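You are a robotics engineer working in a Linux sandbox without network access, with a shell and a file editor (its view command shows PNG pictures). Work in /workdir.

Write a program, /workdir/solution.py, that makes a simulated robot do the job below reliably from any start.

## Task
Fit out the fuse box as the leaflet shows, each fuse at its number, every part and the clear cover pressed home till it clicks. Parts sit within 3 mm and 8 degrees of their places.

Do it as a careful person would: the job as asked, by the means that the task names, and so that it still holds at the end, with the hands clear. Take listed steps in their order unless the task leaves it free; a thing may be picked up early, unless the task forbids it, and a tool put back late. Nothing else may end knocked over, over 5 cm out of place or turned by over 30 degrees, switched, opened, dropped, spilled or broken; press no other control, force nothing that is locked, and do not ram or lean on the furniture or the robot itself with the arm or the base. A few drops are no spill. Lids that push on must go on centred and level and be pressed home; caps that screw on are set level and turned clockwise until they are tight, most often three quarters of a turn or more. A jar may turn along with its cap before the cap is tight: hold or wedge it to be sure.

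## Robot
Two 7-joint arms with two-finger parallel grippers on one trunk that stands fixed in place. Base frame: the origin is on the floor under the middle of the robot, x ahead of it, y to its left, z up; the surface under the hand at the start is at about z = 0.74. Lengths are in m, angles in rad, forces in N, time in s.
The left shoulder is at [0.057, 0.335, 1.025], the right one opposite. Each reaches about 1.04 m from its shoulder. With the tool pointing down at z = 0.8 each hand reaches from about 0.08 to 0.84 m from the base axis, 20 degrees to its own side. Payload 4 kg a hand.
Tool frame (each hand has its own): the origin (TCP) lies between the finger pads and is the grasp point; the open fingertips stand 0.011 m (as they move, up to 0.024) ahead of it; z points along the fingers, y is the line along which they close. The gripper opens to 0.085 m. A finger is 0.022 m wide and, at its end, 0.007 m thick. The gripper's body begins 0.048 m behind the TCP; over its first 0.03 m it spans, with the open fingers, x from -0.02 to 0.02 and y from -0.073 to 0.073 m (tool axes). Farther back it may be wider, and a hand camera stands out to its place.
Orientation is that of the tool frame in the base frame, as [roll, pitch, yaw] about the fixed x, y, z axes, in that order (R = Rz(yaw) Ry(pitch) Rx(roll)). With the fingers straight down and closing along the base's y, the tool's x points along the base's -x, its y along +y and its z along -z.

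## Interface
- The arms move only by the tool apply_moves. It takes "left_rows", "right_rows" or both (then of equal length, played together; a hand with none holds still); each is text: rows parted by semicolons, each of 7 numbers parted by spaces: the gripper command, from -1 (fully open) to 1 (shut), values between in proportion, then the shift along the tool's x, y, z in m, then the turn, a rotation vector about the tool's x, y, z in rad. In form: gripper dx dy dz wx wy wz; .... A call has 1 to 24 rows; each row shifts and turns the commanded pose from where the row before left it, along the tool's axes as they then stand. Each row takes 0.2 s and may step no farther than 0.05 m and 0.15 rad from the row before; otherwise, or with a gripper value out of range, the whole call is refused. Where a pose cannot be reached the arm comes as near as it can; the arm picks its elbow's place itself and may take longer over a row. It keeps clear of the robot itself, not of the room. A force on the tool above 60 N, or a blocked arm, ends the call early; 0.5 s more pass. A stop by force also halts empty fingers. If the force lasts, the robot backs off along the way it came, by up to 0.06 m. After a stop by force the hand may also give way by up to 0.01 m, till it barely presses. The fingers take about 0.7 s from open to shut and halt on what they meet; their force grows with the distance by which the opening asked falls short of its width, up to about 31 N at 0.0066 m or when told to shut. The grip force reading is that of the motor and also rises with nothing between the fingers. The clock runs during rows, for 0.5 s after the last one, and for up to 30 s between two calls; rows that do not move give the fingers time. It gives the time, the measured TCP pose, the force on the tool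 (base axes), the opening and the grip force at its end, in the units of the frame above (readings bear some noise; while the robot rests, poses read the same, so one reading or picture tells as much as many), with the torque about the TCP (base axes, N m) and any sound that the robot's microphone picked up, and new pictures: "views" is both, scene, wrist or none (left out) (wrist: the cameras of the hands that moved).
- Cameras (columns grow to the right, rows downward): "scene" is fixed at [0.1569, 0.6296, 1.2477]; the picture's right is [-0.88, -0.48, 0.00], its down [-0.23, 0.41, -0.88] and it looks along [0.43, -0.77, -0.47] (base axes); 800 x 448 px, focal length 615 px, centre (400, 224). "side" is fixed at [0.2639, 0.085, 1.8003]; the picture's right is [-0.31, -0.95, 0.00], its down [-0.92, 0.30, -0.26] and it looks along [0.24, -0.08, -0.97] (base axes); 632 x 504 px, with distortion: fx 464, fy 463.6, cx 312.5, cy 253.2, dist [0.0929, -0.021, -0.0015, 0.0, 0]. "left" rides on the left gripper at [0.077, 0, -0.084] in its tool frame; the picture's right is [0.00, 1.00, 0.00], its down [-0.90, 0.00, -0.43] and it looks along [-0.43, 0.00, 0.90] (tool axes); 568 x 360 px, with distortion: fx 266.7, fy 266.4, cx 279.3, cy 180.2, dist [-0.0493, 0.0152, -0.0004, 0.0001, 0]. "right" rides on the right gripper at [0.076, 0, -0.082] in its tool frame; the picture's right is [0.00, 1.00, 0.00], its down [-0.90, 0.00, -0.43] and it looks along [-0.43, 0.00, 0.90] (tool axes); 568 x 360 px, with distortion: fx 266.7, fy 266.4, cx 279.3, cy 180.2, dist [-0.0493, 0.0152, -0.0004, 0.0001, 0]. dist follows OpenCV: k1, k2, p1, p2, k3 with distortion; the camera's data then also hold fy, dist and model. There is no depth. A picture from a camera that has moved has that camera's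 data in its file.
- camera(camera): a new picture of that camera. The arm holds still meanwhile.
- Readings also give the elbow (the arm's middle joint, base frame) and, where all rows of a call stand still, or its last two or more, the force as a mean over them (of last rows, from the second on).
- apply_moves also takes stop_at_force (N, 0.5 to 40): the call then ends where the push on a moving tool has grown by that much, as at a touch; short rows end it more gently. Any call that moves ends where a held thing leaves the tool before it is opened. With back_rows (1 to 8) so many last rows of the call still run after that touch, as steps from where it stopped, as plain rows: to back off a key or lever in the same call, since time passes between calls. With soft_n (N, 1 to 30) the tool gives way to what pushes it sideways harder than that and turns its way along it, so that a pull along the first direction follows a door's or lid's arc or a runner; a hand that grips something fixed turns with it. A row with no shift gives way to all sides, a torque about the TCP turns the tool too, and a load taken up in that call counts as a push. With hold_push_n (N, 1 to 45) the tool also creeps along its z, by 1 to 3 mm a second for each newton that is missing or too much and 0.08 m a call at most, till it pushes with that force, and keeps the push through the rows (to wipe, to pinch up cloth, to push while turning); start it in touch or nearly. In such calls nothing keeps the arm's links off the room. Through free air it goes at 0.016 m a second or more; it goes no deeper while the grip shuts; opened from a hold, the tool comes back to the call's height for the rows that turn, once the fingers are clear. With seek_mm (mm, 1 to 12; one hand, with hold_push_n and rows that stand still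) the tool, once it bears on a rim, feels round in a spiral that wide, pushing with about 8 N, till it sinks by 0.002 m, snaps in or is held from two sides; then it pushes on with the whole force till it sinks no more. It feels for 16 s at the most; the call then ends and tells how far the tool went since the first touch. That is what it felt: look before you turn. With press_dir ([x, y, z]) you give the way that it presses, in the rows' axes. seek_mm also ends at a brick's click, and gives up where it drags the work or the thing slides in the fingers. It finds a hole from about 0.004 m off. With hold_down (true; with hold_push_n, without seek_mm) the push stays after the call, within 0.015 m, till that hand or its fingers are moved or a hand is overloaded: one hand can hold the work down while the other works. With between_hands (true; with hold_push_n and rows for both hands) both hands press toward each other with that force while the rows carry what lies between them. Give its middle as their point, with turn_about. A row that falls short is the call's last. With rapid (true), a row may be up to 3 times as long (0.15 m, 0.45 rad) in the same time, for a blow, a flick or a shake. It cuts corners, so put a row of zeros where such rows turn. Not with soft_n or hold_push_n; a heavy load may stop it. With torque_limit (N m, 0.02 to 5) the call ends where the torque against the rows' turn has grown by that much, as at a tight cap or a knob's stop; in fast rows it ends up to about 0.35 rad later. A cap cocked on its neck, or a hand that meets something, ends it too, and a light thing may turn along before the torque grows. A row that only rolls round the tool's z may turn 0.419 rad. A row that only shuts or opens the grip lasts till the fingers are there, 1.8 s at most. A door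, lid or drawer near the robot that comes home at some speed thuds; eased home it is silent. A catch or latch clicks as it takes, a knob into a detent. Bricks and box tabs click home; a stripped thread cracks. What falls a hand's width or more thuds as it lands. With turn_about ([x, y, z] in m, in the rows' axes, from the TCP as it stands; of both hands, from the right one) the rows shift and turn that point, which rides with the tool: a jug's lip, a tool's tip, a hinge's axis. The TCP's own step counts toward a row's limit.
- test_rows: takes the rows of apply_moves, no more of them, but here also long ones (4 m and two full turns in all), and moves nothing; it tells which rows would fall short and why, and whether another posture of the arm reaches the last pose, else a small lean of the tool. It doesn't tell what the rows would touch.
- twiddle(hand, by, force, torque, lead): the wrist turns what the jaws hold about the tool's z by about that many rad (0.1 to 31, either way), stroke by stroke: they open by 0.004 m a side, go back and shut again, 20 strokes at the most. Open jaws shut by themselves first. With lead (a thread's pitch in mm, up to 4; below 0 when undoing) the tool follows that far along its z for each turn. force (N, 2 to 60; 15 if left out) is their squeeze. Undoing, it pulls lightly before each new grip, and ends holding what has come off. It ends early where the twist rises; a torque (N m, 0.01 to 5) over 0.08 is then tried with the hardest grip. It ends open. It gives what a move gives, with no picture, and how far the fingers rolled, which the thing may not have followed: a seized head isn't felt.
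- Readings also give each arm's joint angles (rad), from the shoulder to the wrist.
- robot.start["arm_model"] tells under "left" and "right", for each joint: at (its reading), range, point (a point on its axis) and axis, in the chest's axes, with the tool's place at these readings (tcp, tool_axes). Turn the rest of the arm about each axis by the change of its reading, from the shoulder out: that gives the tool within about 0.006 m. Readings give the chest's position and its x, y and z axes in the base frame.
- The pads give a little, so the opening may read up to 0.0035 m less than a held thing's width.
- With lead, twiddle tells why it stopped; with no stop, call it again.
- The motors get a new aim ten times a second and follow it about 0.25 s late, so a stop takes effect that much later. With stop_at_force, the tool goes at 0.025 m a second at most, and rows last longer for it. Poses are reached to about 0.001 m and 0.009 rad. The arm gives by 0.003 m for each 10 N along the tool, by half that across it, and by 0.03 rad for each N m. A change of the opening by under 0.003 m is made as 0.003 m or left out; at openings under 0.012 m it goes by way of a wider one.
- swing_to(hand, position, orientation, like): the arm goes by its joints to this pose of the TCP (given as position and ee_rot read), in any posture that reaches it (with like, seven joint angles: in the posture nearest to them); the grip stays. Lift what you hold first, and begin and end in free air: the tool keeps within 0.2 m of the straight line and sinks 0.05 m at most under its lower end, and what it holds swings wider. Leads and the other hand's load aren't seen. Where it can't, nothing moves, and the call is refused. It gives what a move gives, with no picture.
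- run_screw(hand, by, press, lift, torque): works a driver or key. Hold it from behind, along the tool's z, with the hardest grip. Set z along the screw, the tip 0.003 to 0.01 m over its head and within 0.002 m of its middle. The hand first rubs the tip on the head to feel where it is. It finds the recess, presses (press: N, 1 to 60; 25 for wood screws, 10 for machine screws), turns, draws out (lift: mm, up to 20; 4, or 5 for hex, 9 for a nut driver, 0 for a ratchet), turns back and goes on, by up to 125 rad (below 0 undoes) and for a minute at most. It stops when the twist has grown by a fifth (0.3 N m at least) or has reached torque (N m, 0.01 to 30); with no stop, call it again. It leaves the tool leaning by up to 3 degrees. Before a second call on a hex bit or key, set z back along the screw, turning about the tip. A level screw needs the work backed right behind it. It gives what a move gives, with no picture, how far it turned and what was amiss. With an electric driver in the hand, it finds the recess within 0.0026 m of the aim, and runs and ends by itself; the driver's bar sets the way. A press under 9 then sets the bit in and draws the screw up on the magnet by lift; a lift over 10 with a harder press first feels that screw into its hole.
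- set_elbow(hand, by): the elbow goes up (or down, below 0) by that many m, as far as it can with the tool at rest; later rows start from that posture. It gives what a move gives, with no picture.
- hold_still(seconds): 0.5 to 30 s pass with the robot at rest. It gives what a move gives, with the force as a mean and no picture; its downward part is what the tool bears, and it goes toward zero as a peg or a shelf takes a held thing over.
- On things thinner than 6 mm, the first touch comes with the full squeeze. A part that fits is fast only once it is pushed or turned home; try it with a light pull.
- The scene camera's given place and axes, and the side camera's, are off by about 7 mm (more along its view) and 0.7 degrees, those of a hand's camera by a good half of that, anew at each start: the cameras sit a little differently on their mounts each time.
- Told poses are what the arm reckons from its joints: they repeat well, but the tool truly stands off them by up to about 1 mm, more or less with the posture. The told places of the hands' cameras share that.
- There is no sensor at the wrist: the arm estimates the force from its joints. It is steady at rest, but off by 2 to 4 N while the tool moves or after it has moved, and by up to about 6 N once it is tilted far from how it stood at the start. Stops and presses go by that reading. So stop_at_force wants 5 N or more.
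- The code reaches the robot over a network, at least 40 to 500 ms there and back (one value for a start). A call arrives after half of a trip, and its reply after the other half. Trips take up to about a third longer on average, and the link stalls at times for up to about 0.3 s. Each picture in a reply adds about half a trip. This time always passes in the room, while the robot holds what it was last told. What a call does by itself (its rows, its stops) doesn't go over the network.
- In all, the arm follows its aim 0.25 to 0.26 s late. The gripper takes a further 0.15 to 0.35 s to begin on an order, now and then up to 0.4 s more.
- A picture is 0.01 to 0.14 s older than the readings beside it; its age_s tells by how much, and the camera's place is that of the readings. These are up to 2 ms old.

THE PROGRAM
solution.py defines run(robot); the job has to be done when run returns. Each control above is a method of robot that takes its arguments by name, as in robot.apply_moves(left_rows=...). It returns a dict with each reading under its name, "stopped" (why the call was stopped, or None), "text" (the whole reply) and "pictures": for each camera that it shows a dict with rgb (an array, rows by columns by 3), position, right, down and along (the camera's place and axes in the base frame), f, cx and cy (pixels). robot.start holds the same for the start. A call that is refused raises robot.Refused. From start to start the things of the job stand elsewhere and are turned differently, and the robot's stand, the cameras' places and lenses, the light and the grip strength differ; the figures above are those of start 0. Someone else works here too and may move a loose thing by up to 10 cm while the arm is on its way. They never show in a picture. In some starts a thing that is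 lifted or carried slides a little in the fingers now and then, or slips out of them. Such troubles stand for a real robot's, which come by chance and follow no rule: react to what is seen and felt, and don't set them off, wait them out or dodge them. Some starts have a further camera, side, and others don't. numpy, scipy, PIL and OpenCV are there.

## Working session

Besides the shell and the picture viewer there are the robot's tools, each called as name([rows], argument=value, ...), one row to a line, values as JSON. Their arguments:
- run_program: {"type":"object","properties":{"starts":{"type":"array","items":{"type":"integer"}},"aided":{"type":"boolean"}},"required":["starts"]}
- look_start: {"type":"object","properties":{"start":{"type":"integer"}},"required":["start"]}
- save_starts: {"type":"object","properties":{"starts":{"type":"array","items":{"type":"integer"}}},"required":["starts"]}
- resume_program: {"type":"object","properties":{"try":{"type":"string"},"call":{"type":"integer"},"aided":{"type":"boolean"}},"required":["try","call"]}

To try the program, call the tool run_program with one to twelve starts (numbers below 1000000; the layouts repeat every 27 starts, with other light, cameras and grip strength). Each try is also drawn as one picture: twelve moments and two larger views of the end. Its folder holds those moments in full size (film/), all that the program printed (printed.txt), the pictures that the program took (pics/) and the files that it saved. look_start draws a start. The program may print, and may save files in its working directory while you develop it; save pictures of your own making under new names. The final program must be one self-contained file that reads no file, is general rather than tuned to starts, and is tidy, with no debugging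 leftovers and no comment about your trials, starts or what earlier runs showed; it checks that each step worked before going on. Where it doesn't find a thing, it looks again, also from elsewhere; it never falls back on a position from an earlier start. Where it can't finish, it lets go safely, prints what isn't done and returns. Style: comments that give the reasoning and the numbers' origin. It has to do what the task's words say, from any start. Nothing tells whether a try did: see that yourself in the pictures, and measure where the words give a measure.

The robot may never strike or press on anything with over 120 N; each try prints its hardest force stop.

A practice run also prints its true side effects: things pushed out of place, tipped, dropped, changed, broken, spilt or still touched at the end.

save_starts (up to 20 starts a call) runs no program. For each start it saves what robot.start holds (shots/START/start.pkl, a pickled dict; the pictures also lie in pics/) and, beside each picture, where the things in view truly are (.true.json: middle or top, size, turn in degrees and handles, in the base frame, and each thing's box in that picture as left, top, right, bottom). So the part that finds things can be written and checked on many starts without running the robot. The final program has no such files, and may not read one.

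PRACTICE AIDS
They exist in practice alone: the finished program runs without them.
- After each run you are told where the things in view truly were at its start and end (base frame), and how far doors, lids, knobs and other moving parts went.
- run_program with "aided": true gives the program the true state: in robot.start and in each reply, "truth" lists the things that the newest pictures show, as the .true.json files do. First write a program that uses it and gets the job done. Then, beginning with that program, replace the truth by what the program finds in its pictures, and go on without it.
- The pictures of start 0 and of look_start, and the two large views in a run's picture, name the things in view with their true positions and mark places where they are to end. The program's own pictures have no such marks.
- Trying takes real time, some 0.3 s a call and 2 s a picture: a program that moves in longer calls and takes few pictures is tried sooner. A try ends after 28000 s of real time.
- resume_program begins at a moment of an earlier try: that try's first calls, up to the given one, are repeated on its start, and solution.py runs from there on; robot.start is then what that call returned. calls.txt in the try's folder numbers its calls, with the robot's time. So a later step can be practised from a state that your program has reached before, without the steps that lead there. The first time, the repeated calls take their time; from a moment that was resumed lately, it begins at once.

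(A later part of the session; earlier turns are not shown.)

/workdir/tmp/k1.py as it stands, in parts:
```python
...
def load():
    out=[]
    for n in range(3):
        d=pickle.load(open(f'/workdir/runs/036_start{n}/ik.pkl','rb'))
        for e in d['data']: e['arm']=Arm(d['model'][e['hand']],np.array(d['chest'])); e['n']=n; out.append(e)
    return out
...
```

```bash
cd /workdir && cat dev.py sm.py lg.py ed.py xl.py tmp/k1.py tmp/k2.py
```

```text
# development harness: logs every robot call to log.txt, pickles the views, keeps the tool's output short
import os
os.environ.setdefault('OMP_NUM_THREADS','1'); os.environ.setdefault('OPENBLAS_NUM_THREADS','1')
import sys,pickle,time,traceback,builtins,re
import core
from core import *
cv2.setNumThreads(1)
np.set_printoptions(suppress=True,precision=1,linewidth=200)
S=dict(n=0,F=None,clock=0,t0=time.time())
def log(*a):
    with open('log.txt','a') as f: builtins.print(*a,file=f)
def say(*a): log(f"## {S['n']} t={S['clock']:.0f} cpu={time.process_time():.0f} real={time.time()-S['t0']:.0f}",*a)
core.print=say
def where():
    return '/'.join(f.name for f in traceback.extract_stack() if f.filename.endswith('core.py') and f.name not in('run','fit_out','seat','move','order','view_from','view_of','<genexpr>','arrive','reach','look'))
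class Proxy:
    def __init__(s,r): s.r=r; s.start=r.start; s.Refused=r.Refused
    def __getattr__(s,name):
        def call(**k):
            S['n']+=1
            try: r=getattr(s.r,name)(**k)
            except s.r.Refused as e: log(S['n'],where(),name,'REFUSED',str(e)[:200]); raise
            F=S['F']
            if name=='test_rows':
                if 'every row' not in r['text']: log(S['n'],where(),'no:',r['text'][:110].replace('\n','|'))
                return r
            S['clock']=r.get('clock',S['clock'])
            if S['clock']>S.get('cap',2600): raise RuntimeError('time cap')
            hn=k.get('hand') or k.get('camera') or ('left' if 'left_rows' in k else 'right'); h=getattr(F,hn)
            if name=='camera':
                B=F.bench or Bench(np.eye(4),[])
                pickle.dump(dict(pic=r['pictures'][hn],p=h.pose[:3,3],R=h.pose[:3,:3],w=h.opening,hand=hn,mount=h.mount.copy(),box=F.bench and F.bench.box,bias=h.bias,held=h.held,kind=h.kind and KINDS.index(h.kind),where=where(),truth=r.get('truth'),
                    seated=[(KINDS.index(k),p) for k,p in B.seated],loose=[(KINDS.index(p.kind),p.pose) for p in B.loose],leaflet=(B.leaflet.poses,B.leaflet.halves)),open(f"v{S['n']:04d}.pkl",'wb'))
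                t=''
                if h.kind and r.get('truth'):
                    T=r['truth']; T=T['things'] if isinstance(T,dict) else T; P=h.pose@h.held; c=place(P,-Z*h.kind.pin_length/2)
                    q=min(T,key=lambda q:np.linalg.norm(q['centre']-c),default=None)
                    if q: t=f"truth-model {(q['centre']-c)*1e3} {q['name']} yaw {q.get('yaw')} tilt {q.get('tilt')} | model yaw {np.arctan2(P[1,0],P[0,0])/DEG:.0f} tilt {np.arccos(P[2,2].clip(-1,1))/DEG:.0f}"
                log(S['n'],where(),'look',t); return r
            opt={a:b for a,b in k.items() if a in('stop_at_force','hold_push_n')}
            heard=[l for l in r['text'].split('\n') if 'heard' in l]
            p=np.array(r[hn+'_position'])*1e3; extra=''
            if h.kind and ('insert' in where()):
                P=frame(p/1e3,Rotation.from_euler('xyz',r[hn+'_ee_rot']).as_rotvec())@h.held; extra=f"foot {place(inverse(F.bench.box)@P,-Z*h.kind.height/2)*1e3}"
            log(S['n'],f"{S['clock']:.0f}s",where(),hn[0],name if name!='apply_moves' else len(k[hn+'_rows'].split(';')),*opt.values(),p,f"w{r[hn+'_gripper_width']*1e3:.1f}",'F',np.array(r[hn+'_wrist_force']).round(),extra,*heard,(r['stopped'] or '')[8:90],
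                f"{np.array(r[hn+'_joint angles'])} el {r[hn+'_elbow'][2]:.2f}" if where().endswith(('follow','park','untwist')) else '')
            return r
        return call
_init=Fitter.__init__
def init(self,robot): _init(self,robot); S['F']=self
Fitter.__init__=init
RN={id(None):'free',id(FLAT):'flat',id(UPRIGHT):'up',id(HEAD_DOWN):'down',id(ON_EDGE):'edge'}
def desc(p): return f"{p.kind.name} {p.middle*1e3} {RN[id(p.rest)]} head {turn_of(level_axes(p.pose))[2]/DEG:.0f} cant {cant(p.kind,p.pose)/DEG:.0f} q {p.quality:.2f} cr {int(p.crowded)}"+(f" roll {np.arcsin(p.pose[2,0])/DEG:.0f}" if p.kind is FLASHER else '')
_notice=Bench.notice
def notice(self,views,*a,**k):
    old=list(self.loose); _notice(self,views,*a,**k)
    for p in old:
        if p not in self.loose: log('   gone',desc(p))
    for p in self.loose:
        if p not in old: log('   new',desc(p))
Bench.notice=notice
_track=Part.track
def track(self,view,bench):
    b=self.pose; r=_track(self,view,bench); log('   track',r,desc(self),'moved',(self.middle-b[:3,3])*1e3,f'{apart(b,self.pose)[1]/DEG:.1f}'); return r
Part.track=track
_settle=Bench.settle
def settle(self,part,views):
    r=_settle(self,part,views); log('   inspected',part.kind.name,'->',r and desc(r)); return r
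Bench.settle=settle
_fg=core.fetching_grips
def gdesc(part,T,o):
    l=inverse(level_pose(part))@T; a=np.abs(l[:3,1]).argmax()
    return f"axis {a} off {np.arccos(min(1,abs(l[a,1])))/DEG:.0f} lean {np.arccos(min(1,-T[2,2]))/DEG:.0f} tilt {np.arcsin(T[2,1])/DEG:.0f} open {o*1e3:.0f} tiplow {finger_shape(o).moved(T).corners()[:,2].min()*1e3:.1f} aside {place(inverse(T),part.middle)[0]*1e3:.0f}"
def fg(part,hand,*a):
    t=time.process_time(); G=_fg(part,hand,*a); S['G']=G; log('   grips',hand.name,len(G),G and f'{G[0][0]:.1f} '+gdesc(part,*G[0][1:]),f'{time.process_time()-t:.1f}s'); return G
core.fetching_grips=fg
_appr=Fitter.approach
def appr(self,hand,part,grips):
    T=_appr(self,hand,part,grips)
    if T is not None: log('   chosen',gdesc(part,T,hand.asked),'at',(T[:3,3]+hand.bias)*1e3)
    return T
Fitter.approach=appr
_fr=Fitter.first_reached
def fr(self,hand,options):
    r=_fr(self,hand,options)
    if r is not None and hand.kind and len(options[0])==3 and hand.kind in S.get('drop',[]):
        kind=hand.kind; S['drop'].remove(kind); rng=S.setdefault('rng',np.random.default_rng(start_no()))
        a,b=options[r][:2]; foot=lambda T:place(inverse(self.bench.box)@T@hand.held,-Z*kind.height/2)
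        u=rng.uniform(); goal=shifted(b,X*rng.uniform(-.03-foot(b)[0],0)*(u<.75))
        hand.move(goal); 
        if u>.9: hand.move(shifted(goal,-Z*.022))
        say('DROP',kind.name,foot(hand.pose)*1e3); at=hand.pose[:3,3]; hand.let_go(.05)
        if kind in S.get('views',[]):
            T=hand.robot.camera(camera='right')['truth']; T=T['things'] if isinstance(T,dict) else T
            T=[t for t in T if t['name'].endswith(kind.name)]
            c=min((np.array(t['centre']) for t in T),key=lambda c:np.linalg.norm(c-at),default=at)
            for yaw,lean in((-180,-25),(-270,10),(-90,-55),(0,10),(-180,10)): self.view_of(hand,c,.18,yaw,lean)
        raise Setback('dropped on purpose',(kind,at))
    return r
Fitter.first_reached=fr
_seat=Bench.seat
def seat(self,kind,pose): _seat(self,kind,pose); say(kind.name,'is home')
Bench.seat=seat
def fetch_only(self,steps=None):
    if steps is not None: return []
    B=self.bench; odd=[p for p in B.loose if not p.lies_free and p.quality>.65 and p.middle[0]>.45 and p.kind is not COVER]; missing=[]
    for p in odd:
        kind=p.kind; at=p.middle.copy()
        def step():
            self.last_seen[kind]=at
            cands=[q for q in B.loose if q.kind is kind and np.linalg.norm(q.middle-at)<.09]
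            if not cands: B.notice(self.survey_view(at[:2]),wanted=kind); cands=[q for q in B.loose if q.kind is kind and np.linalg.norm(q.middle-at)<.09]
            if not cands: return False
            q=min(cands,key=lambda q:np.linalg.norm(q.middle-at))
            if q.needs_a_look:
                self.inspect(q); cands=[r for r in B.loose if r.kind is kind and r.inspected and np.linalg.norm(r.middle-q.middle)<.03]
                if not cands: return False
                q=cands[0]
            d=desc(q); self.fetch(q); say('fetched',d); return True
        if not self.persist(kind.name,step): say('MISSING',kind.name)
    return []
def start_no(): return int(os.getcwd().split('start')[-1])
def main(robot,steps=None):
    if steps is not None: core.Fitter.fit_out.__defaults__=([STEPS[k] for k in steps],)
    try: core.run(Proxy(robot))
    except Exception: say(traceback.format_exc()); builtins.print(traceback.format_exc()[-400:])
    say('end')
def resumed(robot,run,n):
    """A Fitter in the state that the try had at its picture n."""
    import glob
    F=Fitter(Proxy(robot)); S['n']=n
    fs=[f for f in sorted(glob.glob(f'/workdir/runs/{run}/v*.pkl')) if int(f[-8:-4])<=n]
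    for h in F.hands:
        for f in fs[::-1]:
            d=pickle.load(open(f,'rb'))
            if d['hand']==h.name: h.mount=d['mount'].copy(); h.bias=d['bias']; h.read(h.reply); h.asked=h.opening; break
    d=pickle.load(open(fs[-1],'rb')); B=F.bench=Bench(d['box'],[k for k,_,_ in STEPS]); B.seated=[(KINDS[k],p) for k,p in d['seated']]; B.leaflet=Shape(*d['leaflet'])
    for k,_ in B.seated: B.unseated.remove(k)
    for k,pose in d['loose']:
        p=Part.__new__(Part); p.kind=KINDS[k]; p.pose=pose; p.inspected=False; p.views=[]; p.quality=.8; p.area=1e-4; p.score=1e-4
        p.rest=UPRIGHT if abs(pose[2,2])>.9 else FLAT if abs(pose[2,1])>.9 or p.kind is FLASHER else None
        p.crowded=p.kind.shape.gaps(p.pose,(RACKS+HARDWARE).moved(B.box))[0]<3*MM; B.loose.append(p)
    if d['kind'] is not None:
        h=getattr(F,d['hand']); h.kind=KINDS[d['kind']]; h.held=d['held']; h.asked=0
    return F
import sys,glob,re,itertools
for d in sorted(glob.glob(f'/workdir/runs/{sys.argv[1]}*'),key=lambda d:int(d.split('start')[-1])):
    try: L=[l.rstrip() for l in open(d+'/log.txt') if l.startswith('##')]
    except FileNotFoundError: continue
    out=[]; ok=0
    for l in L:
        m=re.match(r'## (\d+) t=(\d+) cpu=(\d+) real=(\d+) (.*)',l); n,t,c,r,msg=m.groups()
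        if msg=='end': out.append((f'ok={ok} t={t} cpu={c} real={r}',n)); continue
        if 'is home' in msg or msg.startswith('fetched'): ok+=1; continue
        for a,b in {'it does not lie as was thought':'LIE','the fingers did not close on it as planned':'CLOSE','it slipped out of the fingers':'SLIP','it does not go in':'NOTIN','no hand can get at it':'NOHAND',' A fuse':'','All parts are fitted and have clicked home.':'ALL','the fingers met something on the way down':'MET',' arm stopped: stopped in':''}.items(): msg=msg.replace(a,b)
        out.append((msg[:90],n))
    s=int(d.split('start')[-1])
    print(f'{s}(L{s%27})','|',' | '.join(f"{k}@{g[0][1]}"+(f"x{len(g)}" if len(g)>1 else '') for k,g in ((k,list(g)) for k,g in itertools.groupby(out,key=lambda e:e[0]))))
import sys,re
run,a,b=sys.argv[1],int(sys.argv[2]),int(sys.argv[3]); pat=sys.argv[4] if len(sys.argv)>4 else ''
import glob
n=0
for l in open(glob.glob(f'/workdir/runs/{run}*/log.txt')[0]):
    m=re.match(r'(?:## )?(\d+) ',l)
    if m: n=int(m.group(1))
    if a<=n<=b and re.search(pat,l) and 'can_follow' not in l: print(re.sub(r' +',' ',l.rstrip()).replace('(right hand)','').replace('(left hand)','').replace('the force on the tool changed by as much as was asked; the','TOUCH').replace('approach/first_reached','appr')[:170])
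def edit(p,*pairs):
    p='/workdir/src/'+p if '/' not in p else p
    s=open(p).read()
    for a,b in pairs:
        assert a in s,(p,a)
        s=s.replace(a,b)
    open(p,'w').write(s)
def swap(p,start,end,new):
    p='/workdir/src/'+p; s=open(p).read(); i=s.index(start); j=s.index(end,i) if end else len(s)
    open(p,'w').write(s[:i]+new+s[j:])
# experiment helpers on top of core
from core import *
import pickle,time,os,glob,json
np.set_printoptions(suppress=True,precision=2,linewidth=170)
def shot(h,tag):
    pic=h.robot.camera(camera=h.name)['pictures'][h.name]
    pickle.dump(dict(pic=pic,p=h.pose[:3,3],R=h.pose[:3,:3],w=h.opening,hand=h.name),open(tag+'.pkl','wb'))
    return View(pic,h)
class H:
    def __init__(s,name='right',mount=None): s.name=name; s.bias=np.zeros(3); s.mount=np.zeros(6) if mount is None else np.array(mount,float)
def mk(f,hs):
    d=pickle.load(open(f,'rb')); h=hs[d['hand']] if isinstance(hs,dict) else hs
    h.pose=np.eye(4); h.pose[:3,:3]=d['R']; h.pose[:3,3]=d['p']; h.opening=d['w']; v=View(d['pic'],h); v.file=f; return v
def truth(s):
    T={}
    for f in glob.glob(f'/workdir/shots/{s}/pics/*.true.json'):
        for t in json.load(open(f))['things']: T[(t['name'],tuple(t['centre']))]=t
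    return list(T.values())
def start_no(): return int(os.getcwd().split('start')[-1])
def save(name,rgb,sc=1,gam=1):
    im=(255*(np.clip(rgb,0,255)/255)**gam).astype(np.uint8)
    if sc!=1: im=cv2.resize(im,None,fx=sc,fy=sc,interpolation=cv2.INTER_CUBIC if sc>1 else cv2.INTER_AREA)
    cv2.imwrite(name,im[...,::-1])
def tile(ims,cols):
    h=max(i.shape[0] for i in ims); w=max(i.shape[1] for i in ims)
    ims=[cv2.copyMakeBorder(i,0,h-i.shape[0],0,w-i.shape[1],0) for i in ims]
    while len(ims)%cols: ims.append(np.zeros_like(ims[0]))
    return np.vstack([np.hstack(ims[i:i+cols]) for i in range(0,len(ims),cols)])
def rundir(s): return glob.glob(f'/workdir/runs/02[45]_start{s}')[0]
def hands(s):
    C=pickle.load(open('/workdir/tmp/cal.pkl','rb')); hs={}
    for n in('left','right'):
        m,b=C.get((s,n),(None,C[s,'right' if (s,'right') in C else 'left'][1])); hs[n]=H(n,m); hs[n].box=b
    return hs
def views(s,pat='*'):
    hs=hands(s); return [mk(f,hs) for f in sorted(glob.glob(f'{rundir(s)}/{pat}.pkl'))]
SS=[1,2,6,7,9,11,14,15,20,23,26]
def draw(im,v,shape,col=(0,255,0),sc=1,off=(0,0)):
    C=shape.corners().reshape(-1,8,3)
    for c in C:
        if (place(inverse(v.pose),c)[:,2]<.02).any(): continue
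        for a in range(8):
            for b in (1,2,4):
                if not a&b:
                    p=(v.pixels(np.linspace(c[a],c[a|b],6))-off+.5)*sc-.5
                    if np.abs(p).max()<3000: cv2.polylines(im,[np.int32(p*16)],False,col,1,cv2.LINE_AA,4)
def crop(v,at,r,sc,shapes=(),gam=.7):
    u=np.round(v.pixels(np.array(at))).astype(int); u=np.clip(u,0,v.size); im=cv2.copyMakeBorder(v.rgb,r,r,r,r,0)[u[1]:u[1]+2*r,u[0]:u[0]+2*r]
    im=np.uint8(np.clip(cv2.resize(255*(im/255)**gam,None,fx=sc,fy=sc,interpolation=cv2.INTER_CUBIC),0,255))
    for s,c in zip(shapes,[(0,255,0),(255,0,255),(0,255,255)]): draw(im,v,s,c,sc,u-r)
    return im
PAL=dict(wood=(225,215,190),black=(0,0,0),grey=(120,120,120),white=(255,255,255),green=(0,200,0),blue=(0,80,255),purple=(170,0,220),red=(255,0,0),brown=(120,50,0),orange=(255,140,0),yellow=(255,255,0))
def classmap(v): return sum(m[...,None]*np.float32(PAL[k]) for k,m in v.materials.items())
def kind_of(t):
    n=t['name'].split(); return next(k for k in KINDS if k.name.split()[-1]==n[-1] and (n[-1] not in('fuse','relay') or k.name.split()[0]==n[0]))
def ctr(p): return place(p.pose,-Z*p.kind.pin_length/2)
RN={id(None):'free',id(FLAT):'flat',id(UPRIGHT):'up',id(HEAD_DOWN):'down',id(ON_EDGE):'edge'}
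def load(run,n):
    d=pickle.load(open(glob.glob(f'/workdir/runs/{run}*/v{n:04d}.pkl')[0],'rb')); h=H(d['hand'],d['mount']); h.box=d['box']; h.bias=d.get('bias',h.bias)
    h.pose=np.eye(4); h.pose[:3,:3]=d['R']; h.pose[:3,3]=d['p']; h.opening=d['w']; v=View(d['pic'],h); v.d=d; v.n=n
    v.kind=None if d['kind'] is None else KINDS[d['kind']]; v.held=d['held']
    return v
def bench_of(v):
    B=Bench(v.hand.box,[k for k,_,_ in STEPS]); B.seated=[(KINDS[k],p if 'bias' in v.d else B.box@p) for k,p in v.d['seated']]; B.leaflet=Shape(*v.d['leaflet'])
    for k,pose in v.d['loose']:
        p=Part.__new__(Part); p.kind=KINDS[k]; p.pose=pose; p.inspected=False; p.area=p.score=1e-4; p.quality=.8; p.rest=None; B.loose.append(p)
    return B
def looks(run,pat):
    import re
    return [int(l.split()[0]) for l in open(glob.glob(f'/workdir/runs/{run}*/log.txt')[0]) if re.search(pat+r'\S* look',l)]
def lab(im,t): cv2.putText(im,str(t),(2,12),0,.4,(255,255,0)); return im
def truth_near(v,at):
    T=v.d['truth']; T=T['things'] if isinstance(T,dict) else T
    return min(T,key=lambda q:np.linalg.norm(q['centre']-np.array(at)))
import sys; sys.path.insert(0,'/workdir')
import pickle
from core import *
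np.set_printoptions(suppress=True,precision=2,linewidth=200)
class Arm:
    def __init__(s,m,chest):
        s.at=np.array(m['at']); s.range=np.array(m['range']); s.point=np.array(m['point'])+chest; s.axis=unit(np.array(m['axis']))
        s.tool=frame(np.array(m['tcp'])+chest,Rotation.from_matrix(np.transpose(m['tool_axes'])).as_rotvec())
    def fk(s,q):
        T=np.eye(4); J=[]; turns=frame(s.point,s.axis*(q-s.at)[:,None])@frame(-s.point); P=[];A=[]
        for k in range(7):
            P.append(place(T,s.point[k])); A.append(T[:3,:3]@s.axis[k]); T=T@turns[k]
        T=T@s.tool; P=np.array(P); A=np.array(A)
        return T,np.r_[np.cross(A,T[:3,3]-P).T,A.T],P[3]
def load():
    out=[]
    for n in range(3):
        d=pickle.load(open(f'/workdir/runs/036_start{n}/ik.pkl','rb'))
        for e in d['data']: e['arm']=Arm(d['model'][e['hand']],np.array(d['chest'])); e['n']=n; out.append(e)
    return out
def sim(arm,q,p0,path,w=1,damp=.01,sub=4,W=np.ones(7)):
    q=np.array(q); T0=arm.fk(q)[0]; fix=inverse(p0)@T0; last=p0
    for goal in path:
        for k in range(sub):
            g=between(last,goal,(k+1)/sub)@fix
            for it in range(2):
                T,J,el=arm.fk(q); e=np.r_[g[:3,3]-T[:3,3],w*turn_of(g@inverse(T))]; J=J*np.r_[1,1,1,w,w,w][:,None]*W
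                q=q+W*(J.T@np.linalg.solve(J@J.T+damp**2*np.eye(6),e))
        last=goal
    return q
if __name__=='__main__':
    D=load(); print(len(D))
    print('fk err',max(apart(e['arm'].fk(np.array(e['q1']))[0],e['p1'])[0] for e in D),max(np.linalg.norm(e['arm'].fk(np.array(e['q1']))[2]-e['el']) for e in D))
    errs=[]
    for e in D:
        q=sim(e['arm'],e['q0'],e['p0'],e['path']); err=np.array(e['q1'])-q; errs.append(np.abs(err).max())
        if e['n']==1 and len(errs)%2==0: print(e['k'],len(e['path']),np.array(e['q1']),err,f"{e['el'][2]:.2f}")
    print(np.percentile(errs,[25,50,75,90,100]))
import sys; sys.path.insert(0,'/workdir/tmp')
from k1 import *
import itertools,time
def follow(arm,q,path,iters=3,damp=.02,sub=1,p0=None):
    q=np.array(q); lo,hi=arm.range.T; low=9; worst=0; sat=0
    for goal in path:
        for it in range(iters):
            T,J,el=arm.fk(q); e=np.r_[goal[:3,3]-T[:3,3],turn_of(goal@inverse(T))]; free=np.ones(7,bool)
            for _ in range(2):
                Jf=J*free; step=Jf.T@np.linalg.solve(Jf@Jf.T+damp**2*np.eye(6),e); free&=(lo<q+step)&(q+step<hi)
            sat+=not free.all()
            q=np.clip(q+step,lo,hi)
        low=min(low,el[2]); worst=max(worst,np.linalg.norm(e))
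    return q,low,worst,sat
D=load(); G=[list(g) for k,g in itertools.groupby(D,key=lambda e:(e['n'],e['k']))]
for damp in (.005,.02,.05):
    errs=[];t=time.time()
    for g in G:
        q,low,worst,sat=follow(g[0]['arm'],g[0]['q0'],[p for e in g for p in e['path']],damp=damp); err=np.array(g[-1]['q1'])-q; errs.append(np.abs(err).max())
        if damp==.02 and (errs[-1]>.15 or worst>.02): print(g[0]['n'],g[0]['k'],np.array(g[-1]['q1']),err,f"el {min(e['el'][2] for e in g):.2f} sim {low:.2f} worst {worst:.3f} sat {sat}")
    print(damp,len(G),np.percentile(errs,[25,50,75,90,100]),(time.time()-t)/len(G))
```

```bash
cd /workdir && python sm.py 035 | cut -c1-900; echo; python lg.py 035_start81 1765 1790 'insert|##' | cut -c1-160
```

```text
81(L0) | black relay: SLIP@143 | DROP black relay [-9.2 55.6 39.5]@179 | black relay: dropped on purpose@204 | DROP white relay [68.  20.5 17.9]@315 | white relay: dropped on purpose@317 | white relay: LIE@369 | white relay: the right arm refused: it found no way there; nothing moved@405 | white relay: LIE@417 | white relay: the right arm refused: it found no way there; nothing moved@449 | white relay: LIE@524 | DROP flasher [ 19.7 -94.7  41.5]@680 | flasher: dropped on purpose@682 | igniter: LIE@966 | diode: NOTIN@1050 | DROP blue 15 [-27.5  40.1  35.8]@1180 | blue 15: dropped on purpose@1182 | DROP blue 15 [-29.2  39.5  36.8]@1220 | blue 15: dropped on purpose@1222 | blue 15: SLIP@1283 | yellow 20: SLIP@1491 | DROP yellow 20 [-0.4 -8.3 14.3]@1532 | yellow 20: dropped on purpose@1534 | yellow 20: SLIP@1565 | red 10: the right arm refused: it found no way there; nothing moved@1624 | blue
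84(L3) | DROP black relay [59.  55.1 38.6]@142 | black relay: dropped on purpose@155 | white relay: LIE@244x2 | black relay: SLIP@416 | flasher: SLIP@525 | igniter: LIE@808 | DROP igniter [  27.9 -146.6   47.9]@838 | igniter: dropped on purpose@840 | igniter: LIE@902x7 | igniter: CLOSE@1045 | DROP diode [ -9.  -97.7  37.6]@1082 | diode: dropped on purpose@1084 | diode: CLOSE@1127 | blue 15: SLIP@1267 | DROP blue 15 [-22.4  39.7  37.5]@1317 | blue 15: dropped on purpose@1319 | DROP red 10 [-5.6 23.9 36.7]@1422 | red 10: dropped on purpose@1424 | DROP orange 5 [-18.7   7.7  36.3]@1512 | orange 5: dropped on purpose@1514 | red 10: LIE@1632x6 | Traceback (most recent call last):@2120 | ok=10 t=3001 cpu=314 real=5170@2120
86(L5) | black relay: SLIP@133 | black relay: the right arm refused: it found no way there; nothing moved@175 | DROP black relay [-12.6  56.3  39.4]@197 | black relay: dropped on purpose@223 | white relay: SLIP@363 | white relay: LIE@392 | white relay: the right arm refused: it found no way there; nothing moved@426 | white relay: SLIP@428 | DROP igniter [  -4.9 -146.1   48.3]@782 | igniter: dropped on purpose@784 | igniter: NOTIN@858 | igniter: LIE@872 | DROP diode [ -6.5 -98.1  38.5]@949 | diode: dropped on purpose@951 | diode: LIE@1008x3 | green 30: SLIP@1271 | DROP blue 15 [ 0.1 40.2 15. ]@1375 | blue 15: dropped on purpose@1377 | DROP yellow 20 [-20.3  -9.3  35.8]@1586 | yellow 20: dropped on purpose@1588 | red 10: SLIP@1703 | red 10: the right arm refused: it found no way there; nothing moved@1744x2 | DROP purple 3 [-21.6 -40.1  36.6]@1851 | purple 3: dropped on purpose@1853 | purpl
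92(L11) | DROP black relay [-23.4  55.5  38.5]@152 | black relay: dropped on purpose@164 | white relay: SLIP@245 | white relay: LIE@271x19 | DROP flasher [  1.9 -94.1  41.1]@817 | flasher: dropped on purpose@819 | flasher: MET@970x3 | flasher: CLOSE@1042 | flasher: LIE@1060x2 | flasher: CLOSE@1117 | flasher: LIE@1139 | flasher: MET@1166 | igniter: LIE@1194 | DROP igniter [  26.4 -147.1   47.5]@1226 | igniter: dropped on purpose@1228 | DROP green 30 [-30.   54.8  37.1]@1379 | green 30: dropped on purpose@1381 | DROP red 10 [-29.   23.6  36.4]@1569 | red 10: dropped on purpose@1571 | red 10: SLIP@1587 | DROP orange 5 [-23.2   7.7  37. ]@1701 | orange 5: dropped on purpose@1703 | orange 5: CLOSE@1735x3 | purple 3: SLIP@2065 | Traceback (most recent call last):@2091 | ok=10 t=3004 cpu=312 real=4924@2091
93(L12) | DROP black relay [67.8 56.2 17.9]@145 | black relay: dropped on purpose@170 | black relay: NOTIN@246 | black relay: the right row 4 (right hand): the arm was blocked (upper arm on something out@251 | black relay: the right row 2 (right hand): the arm was blocked (upper arm on something out@254 | black relay: the right row 1 (right hand): the arm was blocked; the commanded pose is now @258 | black relay: the right row 1 (right hand): the arm was blocked (upper arm on something out@262x2 | black relay: the right row 1 (right hand): the arm was blocked; the commanded pose is now @270 | black relay: the right row 1 (right hand): the arm was blocked (upper arm on something out@274x2 | white relay: the right row 1 (right hand): the arm was blocked (upper arm on something out@282 | white relay: the right row 1 (right hand): the arm was blocked; the commanded pose is now @285 | white r
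94(L13) | DROP black relay [46.7 56.5 39.1]@161 | black relay: dropped on purpose@187 | DROP white relay [-26.2  19.1  38.6]@327 | white relay: dropped on purpose@329 | DROP white relay [-4.  21.1 39.6]@376 | white relay: dropped on purpose@378 | Traceback (most recent call last):@453 | ok=1 t=688 cpu=93 real=1144@453
96(L15) | DROP black relay [41.7 55.  38.3]@148 | black relay: dropped on purpose@169 | white relay: LIE@265x2 | black relay: LIE@382x2 | igniter: LIE@596 | DROP diode [-14.1 -97.1  39.7]@687 | diode: dropped on purpose@689 | green 30: CLOSE@785 | DROP blue 15 [-9.8 40.1 36.9]@893 | blue 15: dropped on purpose@895 | DROP blue 15 [-1.9 39.2 37.3]@957 | blue 15: dropped on purpose@959 | red 10: NOTIN@1098 | DROP yellow 20 [ 0.3 -8.5 15.1]@1249 | yellow 20: dropped on purpose@1251 | yellow 20: SLIP@1284 | red 10: SLIP@1365x2 | cover: SLIP@1616 | DROP cover [ 0.3 -0.4 44.7]@1668 | cover: dropped on purpose@1670 | Traceback (most recent call last):@1735 | ok=15 t=2401 cpu=158 real=4308@1735
97(L16) | DROP black relay [12.2 55.3 39.5]@147 | black relay: dropped on purpose@168 | black relay: NOTIN@247 | white relay: LIE@317 | white relay: the right arm refused: it found no way there; nothing moved@358 | white relay: LIE@370 | DROP white relay [65.3 19.9 38.7]@400 | white relay: dropped on purpose@402 | white relay: the right arm refused: it found no way there; nothing moved@444 | white relay: LIE@456 | white relay: the right arm refused: it found no way there; nothing moved@492 | white relay: LIE@504 | white relay: the right arm refused: it found no way there; nothing moved@537 | white relay: LIE@549 | DROP diode [ -7.9 -97.7  38.8]@954 | diode: dropped on purpose@956 | green 30: the right arm refused: it found no way there; nothing moved@1171 | blue 15: the right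 arm refused: it found no way there; nothing moved@1245 | DROP red 10 [-28.9  23.8  36.4]@1318 | red 10: dropped o
98(L17) | DROP black relay [67.7 56.2 17.7]@146 | black relay: dropped on purpose@173 | white relay: the right arm refused: it found no way there; nothing moved@291 | white relay: LIE@303 | DROP white relay [-1.8 19.7 38.8]@334 | white relay: dropped on purpose@336 | white relay: LIE@437 | igniter: LIE@642 | DROP green 30 [-19.8  56.4  36.8]@794 | green 30: dropped on purpose@796 | blue 15: the right arm refused: it found no way there; nothing moved@857 | DROP red 10 [-28.4  23.6  36.5]@945 | red 10: dropped on purpose@947 | red 10: NOTIN@1023 | DROP orange 5 [-19.    7.9  36.4]@1125 | orange 5: dropped on purpose@1127 | purple 3: NOTIN@1416 | blue 15: the right arm refused: it found no way there; nothing moved@1461 | blue 15: NOTIN@1529 | blue 15: it has shifted in the fingers@1577x5 | blue 15: LIE@1689 | blue 15: it has shifted in the fingers@1727 | Traceback (most recent call last):@1
99(L18) | DROP black relay [25.7 55.8 39.2]@146 | black relay: dropped on purpose@166 | black relay: the right arm refused: it found no way there; nothing moved@361 | igniter: LIE@695 | DROP igniter [  34.  -147.6   48.2]@725 | igniter: dropped on purpose@727 | igniter: it will not lie ready@861x7 | Traceback (most recent call last):@1712 | ok=4 t=3001 cpu=222 real=4395@1712
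100(L19) | DROP black relay [67.8 56.  39.3]@177 | black relay: dropped on purpose@197 | white relay: SLIP@319 | white relay: LIE@349x2 | igniter: LIE@691 | DROP igniter [ -27.  -146.8   47.2]@724 | igniter: dropped on purpose@726 | igniter: LIE@755 | green 30: SLIP@866 | DROP green 30 [ 0.1 56.2 15.8]@910 | green 30: dropped on purpose@912 | blue 15: CLOSE@1047 | DROP red 10 [ 0.5 22.8 37.3]@1155 | red 10: dropped on purpose@1157 | DROP orange 5 [-25.4   8.3  36.5]@1302 | orange 5: dropped on purpose@1304 | blue 15: SLIP@1547 | blue 15: LIE@1566 | blue 15: NOTIN@1651 | DROP cover [-1.1  0.3 22. ]@1730 | cover: dropped on purpose@1732 | Traceback (most recent call last):@1781 | ok=15 t=2883 cpu=157 real=4629@1781
102(L21) | DROP black relay [28.6 56.1 38.9]@158 | black relay: dropped on purpose@185 | white relay: CLOSE@281 | white relay: LIE@324 | DROP white relay [68.1 20.2 38.3]@355 | white relay: dropped on purpose@357 | white relay: LIE@417 | white relay: the right arm refused: it found no way there; nothing moved@452 | white relay: LIE@463 | DROP flasher [ 14.8 -94.   41.2]@849 | flasher: dropped on purpose@851 | igniter: LIE@1157 | green 30: NOTIN@1337x2 | DROP blue 15 [-1.1 39.4 36.4]@1467 | blue 15: dropped on purpose@1469 | blue 15: MET@1498x3 | blue 15: LIE@1555 | blue 15: MET@1574x5 | DROP orange 5 [ 0.   7.5 15.7]@1747 | orange 5: dropped on purpose@1749 | orange 5: CLOSE@1781 | orange 5: MET@1807x5 | yellow 20: the right arm refused: it found no way there; nothing moved@2009 | red 10: the right arm refused: it found no way there; nothing moved@2067 | Traceback (most recent call last)

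1768 2803s persist/insert/first_reached/follow r 7 [410.4 -23. 815.4] w19.6 F [-0. 2. -0.] foot [-134.3 67.6 23.4] [-0.2 0.9 -0.6 2.1 1.7 -0.5 0.7] el 1.29
1769 2806s persist/insert/first_reached/follow r 9 [425.3 -93.8 826.1] w19.6 F [ 2. 0. -1.] foot [-119.8 -5.2 32. ] [-0.2 0.7 -0.5 2.1 2.2 -0.4 1.4] el 1.34
1770 2808s persist/insert/first_reached/follow r 7 [ 437.5 -142.3 833.4] w19.6 F [ 0. 1. -0.] foot [-109.6 -56.5 36.9] [-0.3 0.6 -0.5 2.1 2.6 -0.5 1.9] el 1.36
1771 persist/insert look truth-model [-0.6 -0.6 -0.4] blue fifteen amp fuse yaw -91.0 tilt 2 | model yaw 180 tilt 0
1773 2810s persist/insert/first_reached/follow r 3 [ 546.7 -141.9 833.7] w19.6 F [-0. 0. 1.] foot [ -0.3 -55.9 37.2] [-0.1 0.8 -0.3 1.7 2.7 -0.7 1.8] el 1.33
1774 2811s persist/insert r 3 [ 547.7 -138.3 816.9] w19.6 F [-2. 4. 16.] foot [ 1. -52. 20.7]
1775 2812s persist/insert r 1 [ 548. -137.8 816.6] w19.6 F [-2. 9. 28.] foot [ 1.1 -51.5 20.3]
1776 2814s persist/insert/push r 6 7 [ 546.7 -142.8 818. ] w19.6 F [2. 4. 6.] foot [ -0.6 -56.9 21.5]
1777 2816s persist/insert/push r 6 14 [ 546.7 -142.7 817.7] w19.6 F [ 1. 4. 14.] foot [ -0.4 -56.7 21.2]
1778 2820s persist/insert/wiggle/push r 13 14 [ 546.8 -142.7 817.7] w19.6 F [-0. 4. 14.] foot [ -0.3 -56.7 21.2]
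1779 2821s persist/insert/rise r 2 [ 547. -143.2 818.1] w19.6 F [ 0. 3. 11.] foot [ -0.3 -57.2 21.6]
1780 2822s persist/insert r 2 [ 547.1 -139.6 816.9] w19.6 F [-2. 5. 26.] foot [ 0.2 -53.5 20.5]
1781 2823s persist/insert r 1 [ 547.5 -136.5 816. ] w19.6 F [ 2. 12. 39.] foot [ 0.7 -50. 19.9]
1782 2825s persist/insert/push r 6 7 [ 543.5 -142.3 818. ] w19.6 F [1. 4. 8.] foot [ -4. -56.3 21.5]
1783 2827s persist/insert/push r 6 14 [ 542.4 -142.2 817.6] w19.6 F [ 1. 4. 14.] foot [ -5. -56.2 21.2]
1784 2830s persist/insert/wiggle/push r 13 14 [ 543.1 -142. 817.3] w19.6 F [-2. 7. 15.] foot [ -4.2 -55.9 20.9]
1785 2831s persist/insert/rise r 2 [ 543.7 -146.4 813.1] w19.6 F [2. 1. 2.] foot [ -3.8 -60.6 16.5]
1786 2833s persist/insert r 4 [ 437.2 -143. 834.3] w19.6 F [1. 1. 0.] foot [-109.8 -57.2 37.8]
## 1786 t=2833 cpu=164 real=4528 blue 15 A fuse: it does not go in
```

```bash
cd /workdir && cat > tmp/j1.py <<'E'
import glob,re,numpy as np,pickle
np.set_printoptions(suppress=True,precision=2,linewidth=200)
d=pickle.load(open('/workdir/runs/036_start0/ik.pkl','rb')); print(np.array(d['model']['right']['range']).T)
rows=[]
for f in sorted(glob.glob('/workdir/runs/035_*/log.txt')):
    last=None;n7=0
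    for l in open(f):
        m=re.search(r'^(\d+) \S+ persist/insert/first_reached/follow r \d+ \[([^\]]*)\].*foot \[([^\]]*)\] \[([^\]]*)\] el (\S+)',l)
        if m: last=[int(m.group(1)),np.array(m.group(2).split(),float),np.array(m.group(3).split(),float),np.array(m.group(4).split(),float),float(m.group(5))]; n7=0
        if re.search(r'insert/push r 6 7 ',l): n7+=1
        if l.startswith('##') and last and n7 and ('is home' in l or 'not go in' in l or 'click home' in l):
            rows.append((f.split('start')[1].split('/')[0],last,n7,l.split(' ',5)[5].strip())); last=None
for s,last,n7,msg in rows:
    if n7>1 or 'is home' not in msg: print(s,last[0],last[3],last[4],n7,msg)
Q=np.array([r[1][3] for r in rows]); fl=Q[:,5]<0; print(len(rows),'flipped',fl.sum(),'multi',np.mean([r[2]>1 for r,f in zip(rows,fl) if f]),np.mean([r[2]>1 for r,f in zip(rows,fl) if not f]))
print(np.percentile(Q[~fl],[0,10,50,90,100],axis=0))
E
python tmp/j1.py
```

```text
[[-3.05 -2.2  -3.05  0.03 -3.05 -2.04 -3.05]
 [ 3.05  2.2   3.05  2.53  3.05  2.04  3.05]]Traceback (most recent call last):
  File "/workdir/tmp/j1.py", line 15, in <module>
    Q=np.array([r[1][3] for r in rows]); fl=Q[:,5]<0; print(len(rows),'flipped',fl.sum(),'multi',np.mean([r[2]>1 for r,f in zip(rows,fl) if f]),np.mean([r[2]>1 for r,f in zip(rows,fl) if not f]))
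                                            ~^^^^^
IndexError: too many indices for array: array is 1-dimensional, but 2 were indexed
```

```bash
cd /workdir && grep -m3 'insert/first_reached' runs/035_start81/log.txt | cut -c1-200; grep -m3 'insert/push' runs/035_start81/log.txt | cut -c1-200; grep -m2 'is home' runs/035_start81/log.txt
```

```text
142 226s persist/insert/first_reached/follow r 8 [399.7  11.8 819.4] w22.8 F [-1. -1.  2.] foot [-151.7  106.8   27.2]  [ 0.3  0.8 -0.1  2.2  1.5 -0.8  0.9] el 1.33
143 228s persist/insert/first_reached/follow r 9 [421.   -9.7 832.4] w0.0 F [2. 2. 2.] foot [-129.7   77.4   32.7] in row 8 (right hand): the held thing left the tool; the commanded pose is now the [ 
176 275s persist/insert/first_reached/follow r 8 [412.3  10.  819.4] w22.4 F [-0.  1. -0.] foot [-139.4  105.8   26.9]  [ 0.4  0.8  0.1  2.1  1.5 -0.9  0.8] el 1.33
268 427s persist/insert/push r 6 7 [615.1 -25.3 812.9] w22.4 F [-1.  0.  7.] foot [67.8 56.1  8.4]  
269 429s persist/insert/push r 6 20 [614.6 -25.4 810.6] w22.4 F [-1. -2. 20.] foot [67.9 56.2  6.2]  
475 739s persist/insert/push r 6 7 [615.2 -61.1 812.1] w22.4 F [0. 0. 5.] foot [68.1 20.2  8.4]  
## 276 t=441 cpu=50 real=719 black relay is home
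## 482 t=750 cpu=72 real=1226 white relay is home
```

```bash
cd /workdir && sed -i 's/foot \\\[(\[^\\\]\]\*)\\\] \\\[/foot \\[([^\\]]*)\\] +\\[/' tmp/j1.py && grep -n 'foot' tmp/j1.py | cut -c1-200 && python tmp/j1.py
```

```text
8:        m=re.search(r'^(\d+) \S+ persist/insert/first_reached/follow r \d+ \[([^\]]*)\].*foot \[([^\]]*)\] +\[([^\]]*)\] el (\S+)',l)
[[-3.05 -2.2  -3.05  0.03 -3.05 -2.04 -3.05]
 [ 3.05  2.2   3.05  2.53  3.05  2.04  3.05]]
100 1626 [ 1.1  1.2  1.   0.8  2.7 -1.6 -2. ] 1.15 4 blue 15 A fuse: it does not go in
102 1324 [ 0.6  0.8  0.4  1.6 -1.1  0.9 -1.2] 1.31 2 green 30 A fuse: it does not go in
102 1363 [ 0.3  0.8 -0.1  1.6 -0.6  0.7 -1.5] 1.32 2 green 30 A fuse: it does not go in
81 1043 [ 0.3  1.  -0.6  1.3 -2.3 -1.5 -2.6] 1.26 1 diode: it does not go in
81 1773 [-0.1  0.8 -0.3  1.7  2.7 -0.7  1.8] 1.33 2 blue 15 A fuse: it does not go in
81 1812 [-0.2  0.8 -0.4  1.7  2.7 -0.7  1.8] 1.33 4 blue 15 A fuse: it does not go in
81 1867 [-0.2  0.8 -0.4  1.7  2.7 -0.7  1.8] 1.33 3 blue 15 A fuse is home
86 842 [ 0.9  1.3  1.2  0.7  2.5 -1.7 -1.8] 1.13 2 igniter: it does not go in
93 239 [-0.1  1.  -0.8  1.3  0.2  0.8 -2. ] 1.25 1 black relay: it does not go in
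93 1091 [ 0.7  1.   0.8  1.3  1.9 -1.3  2. ] 1.25 1 black relay: it does not go in
93 1173 [ 0.6  1.   0.8  1.4  1.9 -1.3  2. ] 1.26 2 black relay: it does not go in
93 1261 [-0.1  1.  -0.8  1.3  0.2  0.8 -2. ] 1.24 4 black relay: it does not go in
96 1073 [ 0.4  0.9  0.2  1.4 -0.9  0.9 -1.3] 1.3 4 red 10 A fuse: it does not go in
96 1453 [-0.4  1.3 -1.4  1.4 -2.1 -1.   0.6] 1.13 2 red 10 A fuse is home
96 1520 [ 0.9  1.3  1.1  0.6  2.6 -1.7 -1.9] 1.12 2 purple 3 A fuse is home
97 221 [ 0.4  1.   0.5  1.1  2.2 -1.2  1.8] 1.25 4 black relay: it does not go in
97 272 [ 0.4  1.   0.4  1.1  2.2 -1.2  1.8] 1.25 2 black relay is home
97 1369 [ 0.9  1.3  1.2  0.5  2.5 -1.8 -2. ] 1.11 4 red 10 A fuse: it does not go in
97 1419 [ 0.4  0.9  0.4  1.5  2.1 -1.   2. ] 1.3 3 red 10 A fuse is home
97 1505 [ 0.5  0.9  0.6  1.5  2.  -1.2  2.1] 1.29 4 orange 5 A fuse: it does not go in
97 1557 [ 0.5  0.9  0.5  1.5  2.1 -1.1  2.1] 1.29 4 orange 5 A fuse: it does not go in
97 1608 [ 0.4  0.9  0.5  1.5  2.1 -1.1  2.1] 1.3 4 orange 5 A fuse: it does not go in
97 1663 [ 0.9  1.3  1.   0.6  2.7 -1.7 -2. ] 1.14 4 orange 5 A fuse: it does not go in
97 1713 [ 0.2  0.8  0.1  1.5  2.4 -0.9  1.9] 1.31 4 orange 5 A fuse: it does not go in
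98 998 [ 1.1  1.2  1.   0.9  2.7 -1.6 -2. ] 1.16 4 red 10 A fuse: it does not go in
98 1051 [ 1.1  1.3  1.1  0.9  2.6 -1.6 -1.9] 1.14 2 red 10 A fuse is home
98 1390 [ 1.2  1.3  1.3  1.1  2.5 -1.5 -1.7] 1.14 4 purple 3 A fuse: it does not go in
98 1504 [ 1.1  1.1  0.9  1.2  2.8 -1.4 -1.9] 1.21 4 blue 15 A fuse: it does not go in
138 flipped 75 multi 0.28 0.06349206349206349
[[-0.5   0.7  -1.    0.6  -1.4   0.3  -2.2 ]
 [-0.1   0.72 -0.7   1.1  -1.18  0.7  -1.98]
 [ 0.3   0.9   0.2   1.4  -0.8   0.9  -1.4 ]
 [ 0.7   1.    0.6   1.7   0.18  1.2  -1.02]
 [ 1.    1.2   1.    1.7   0.9   1.8   2.7 ]]
```

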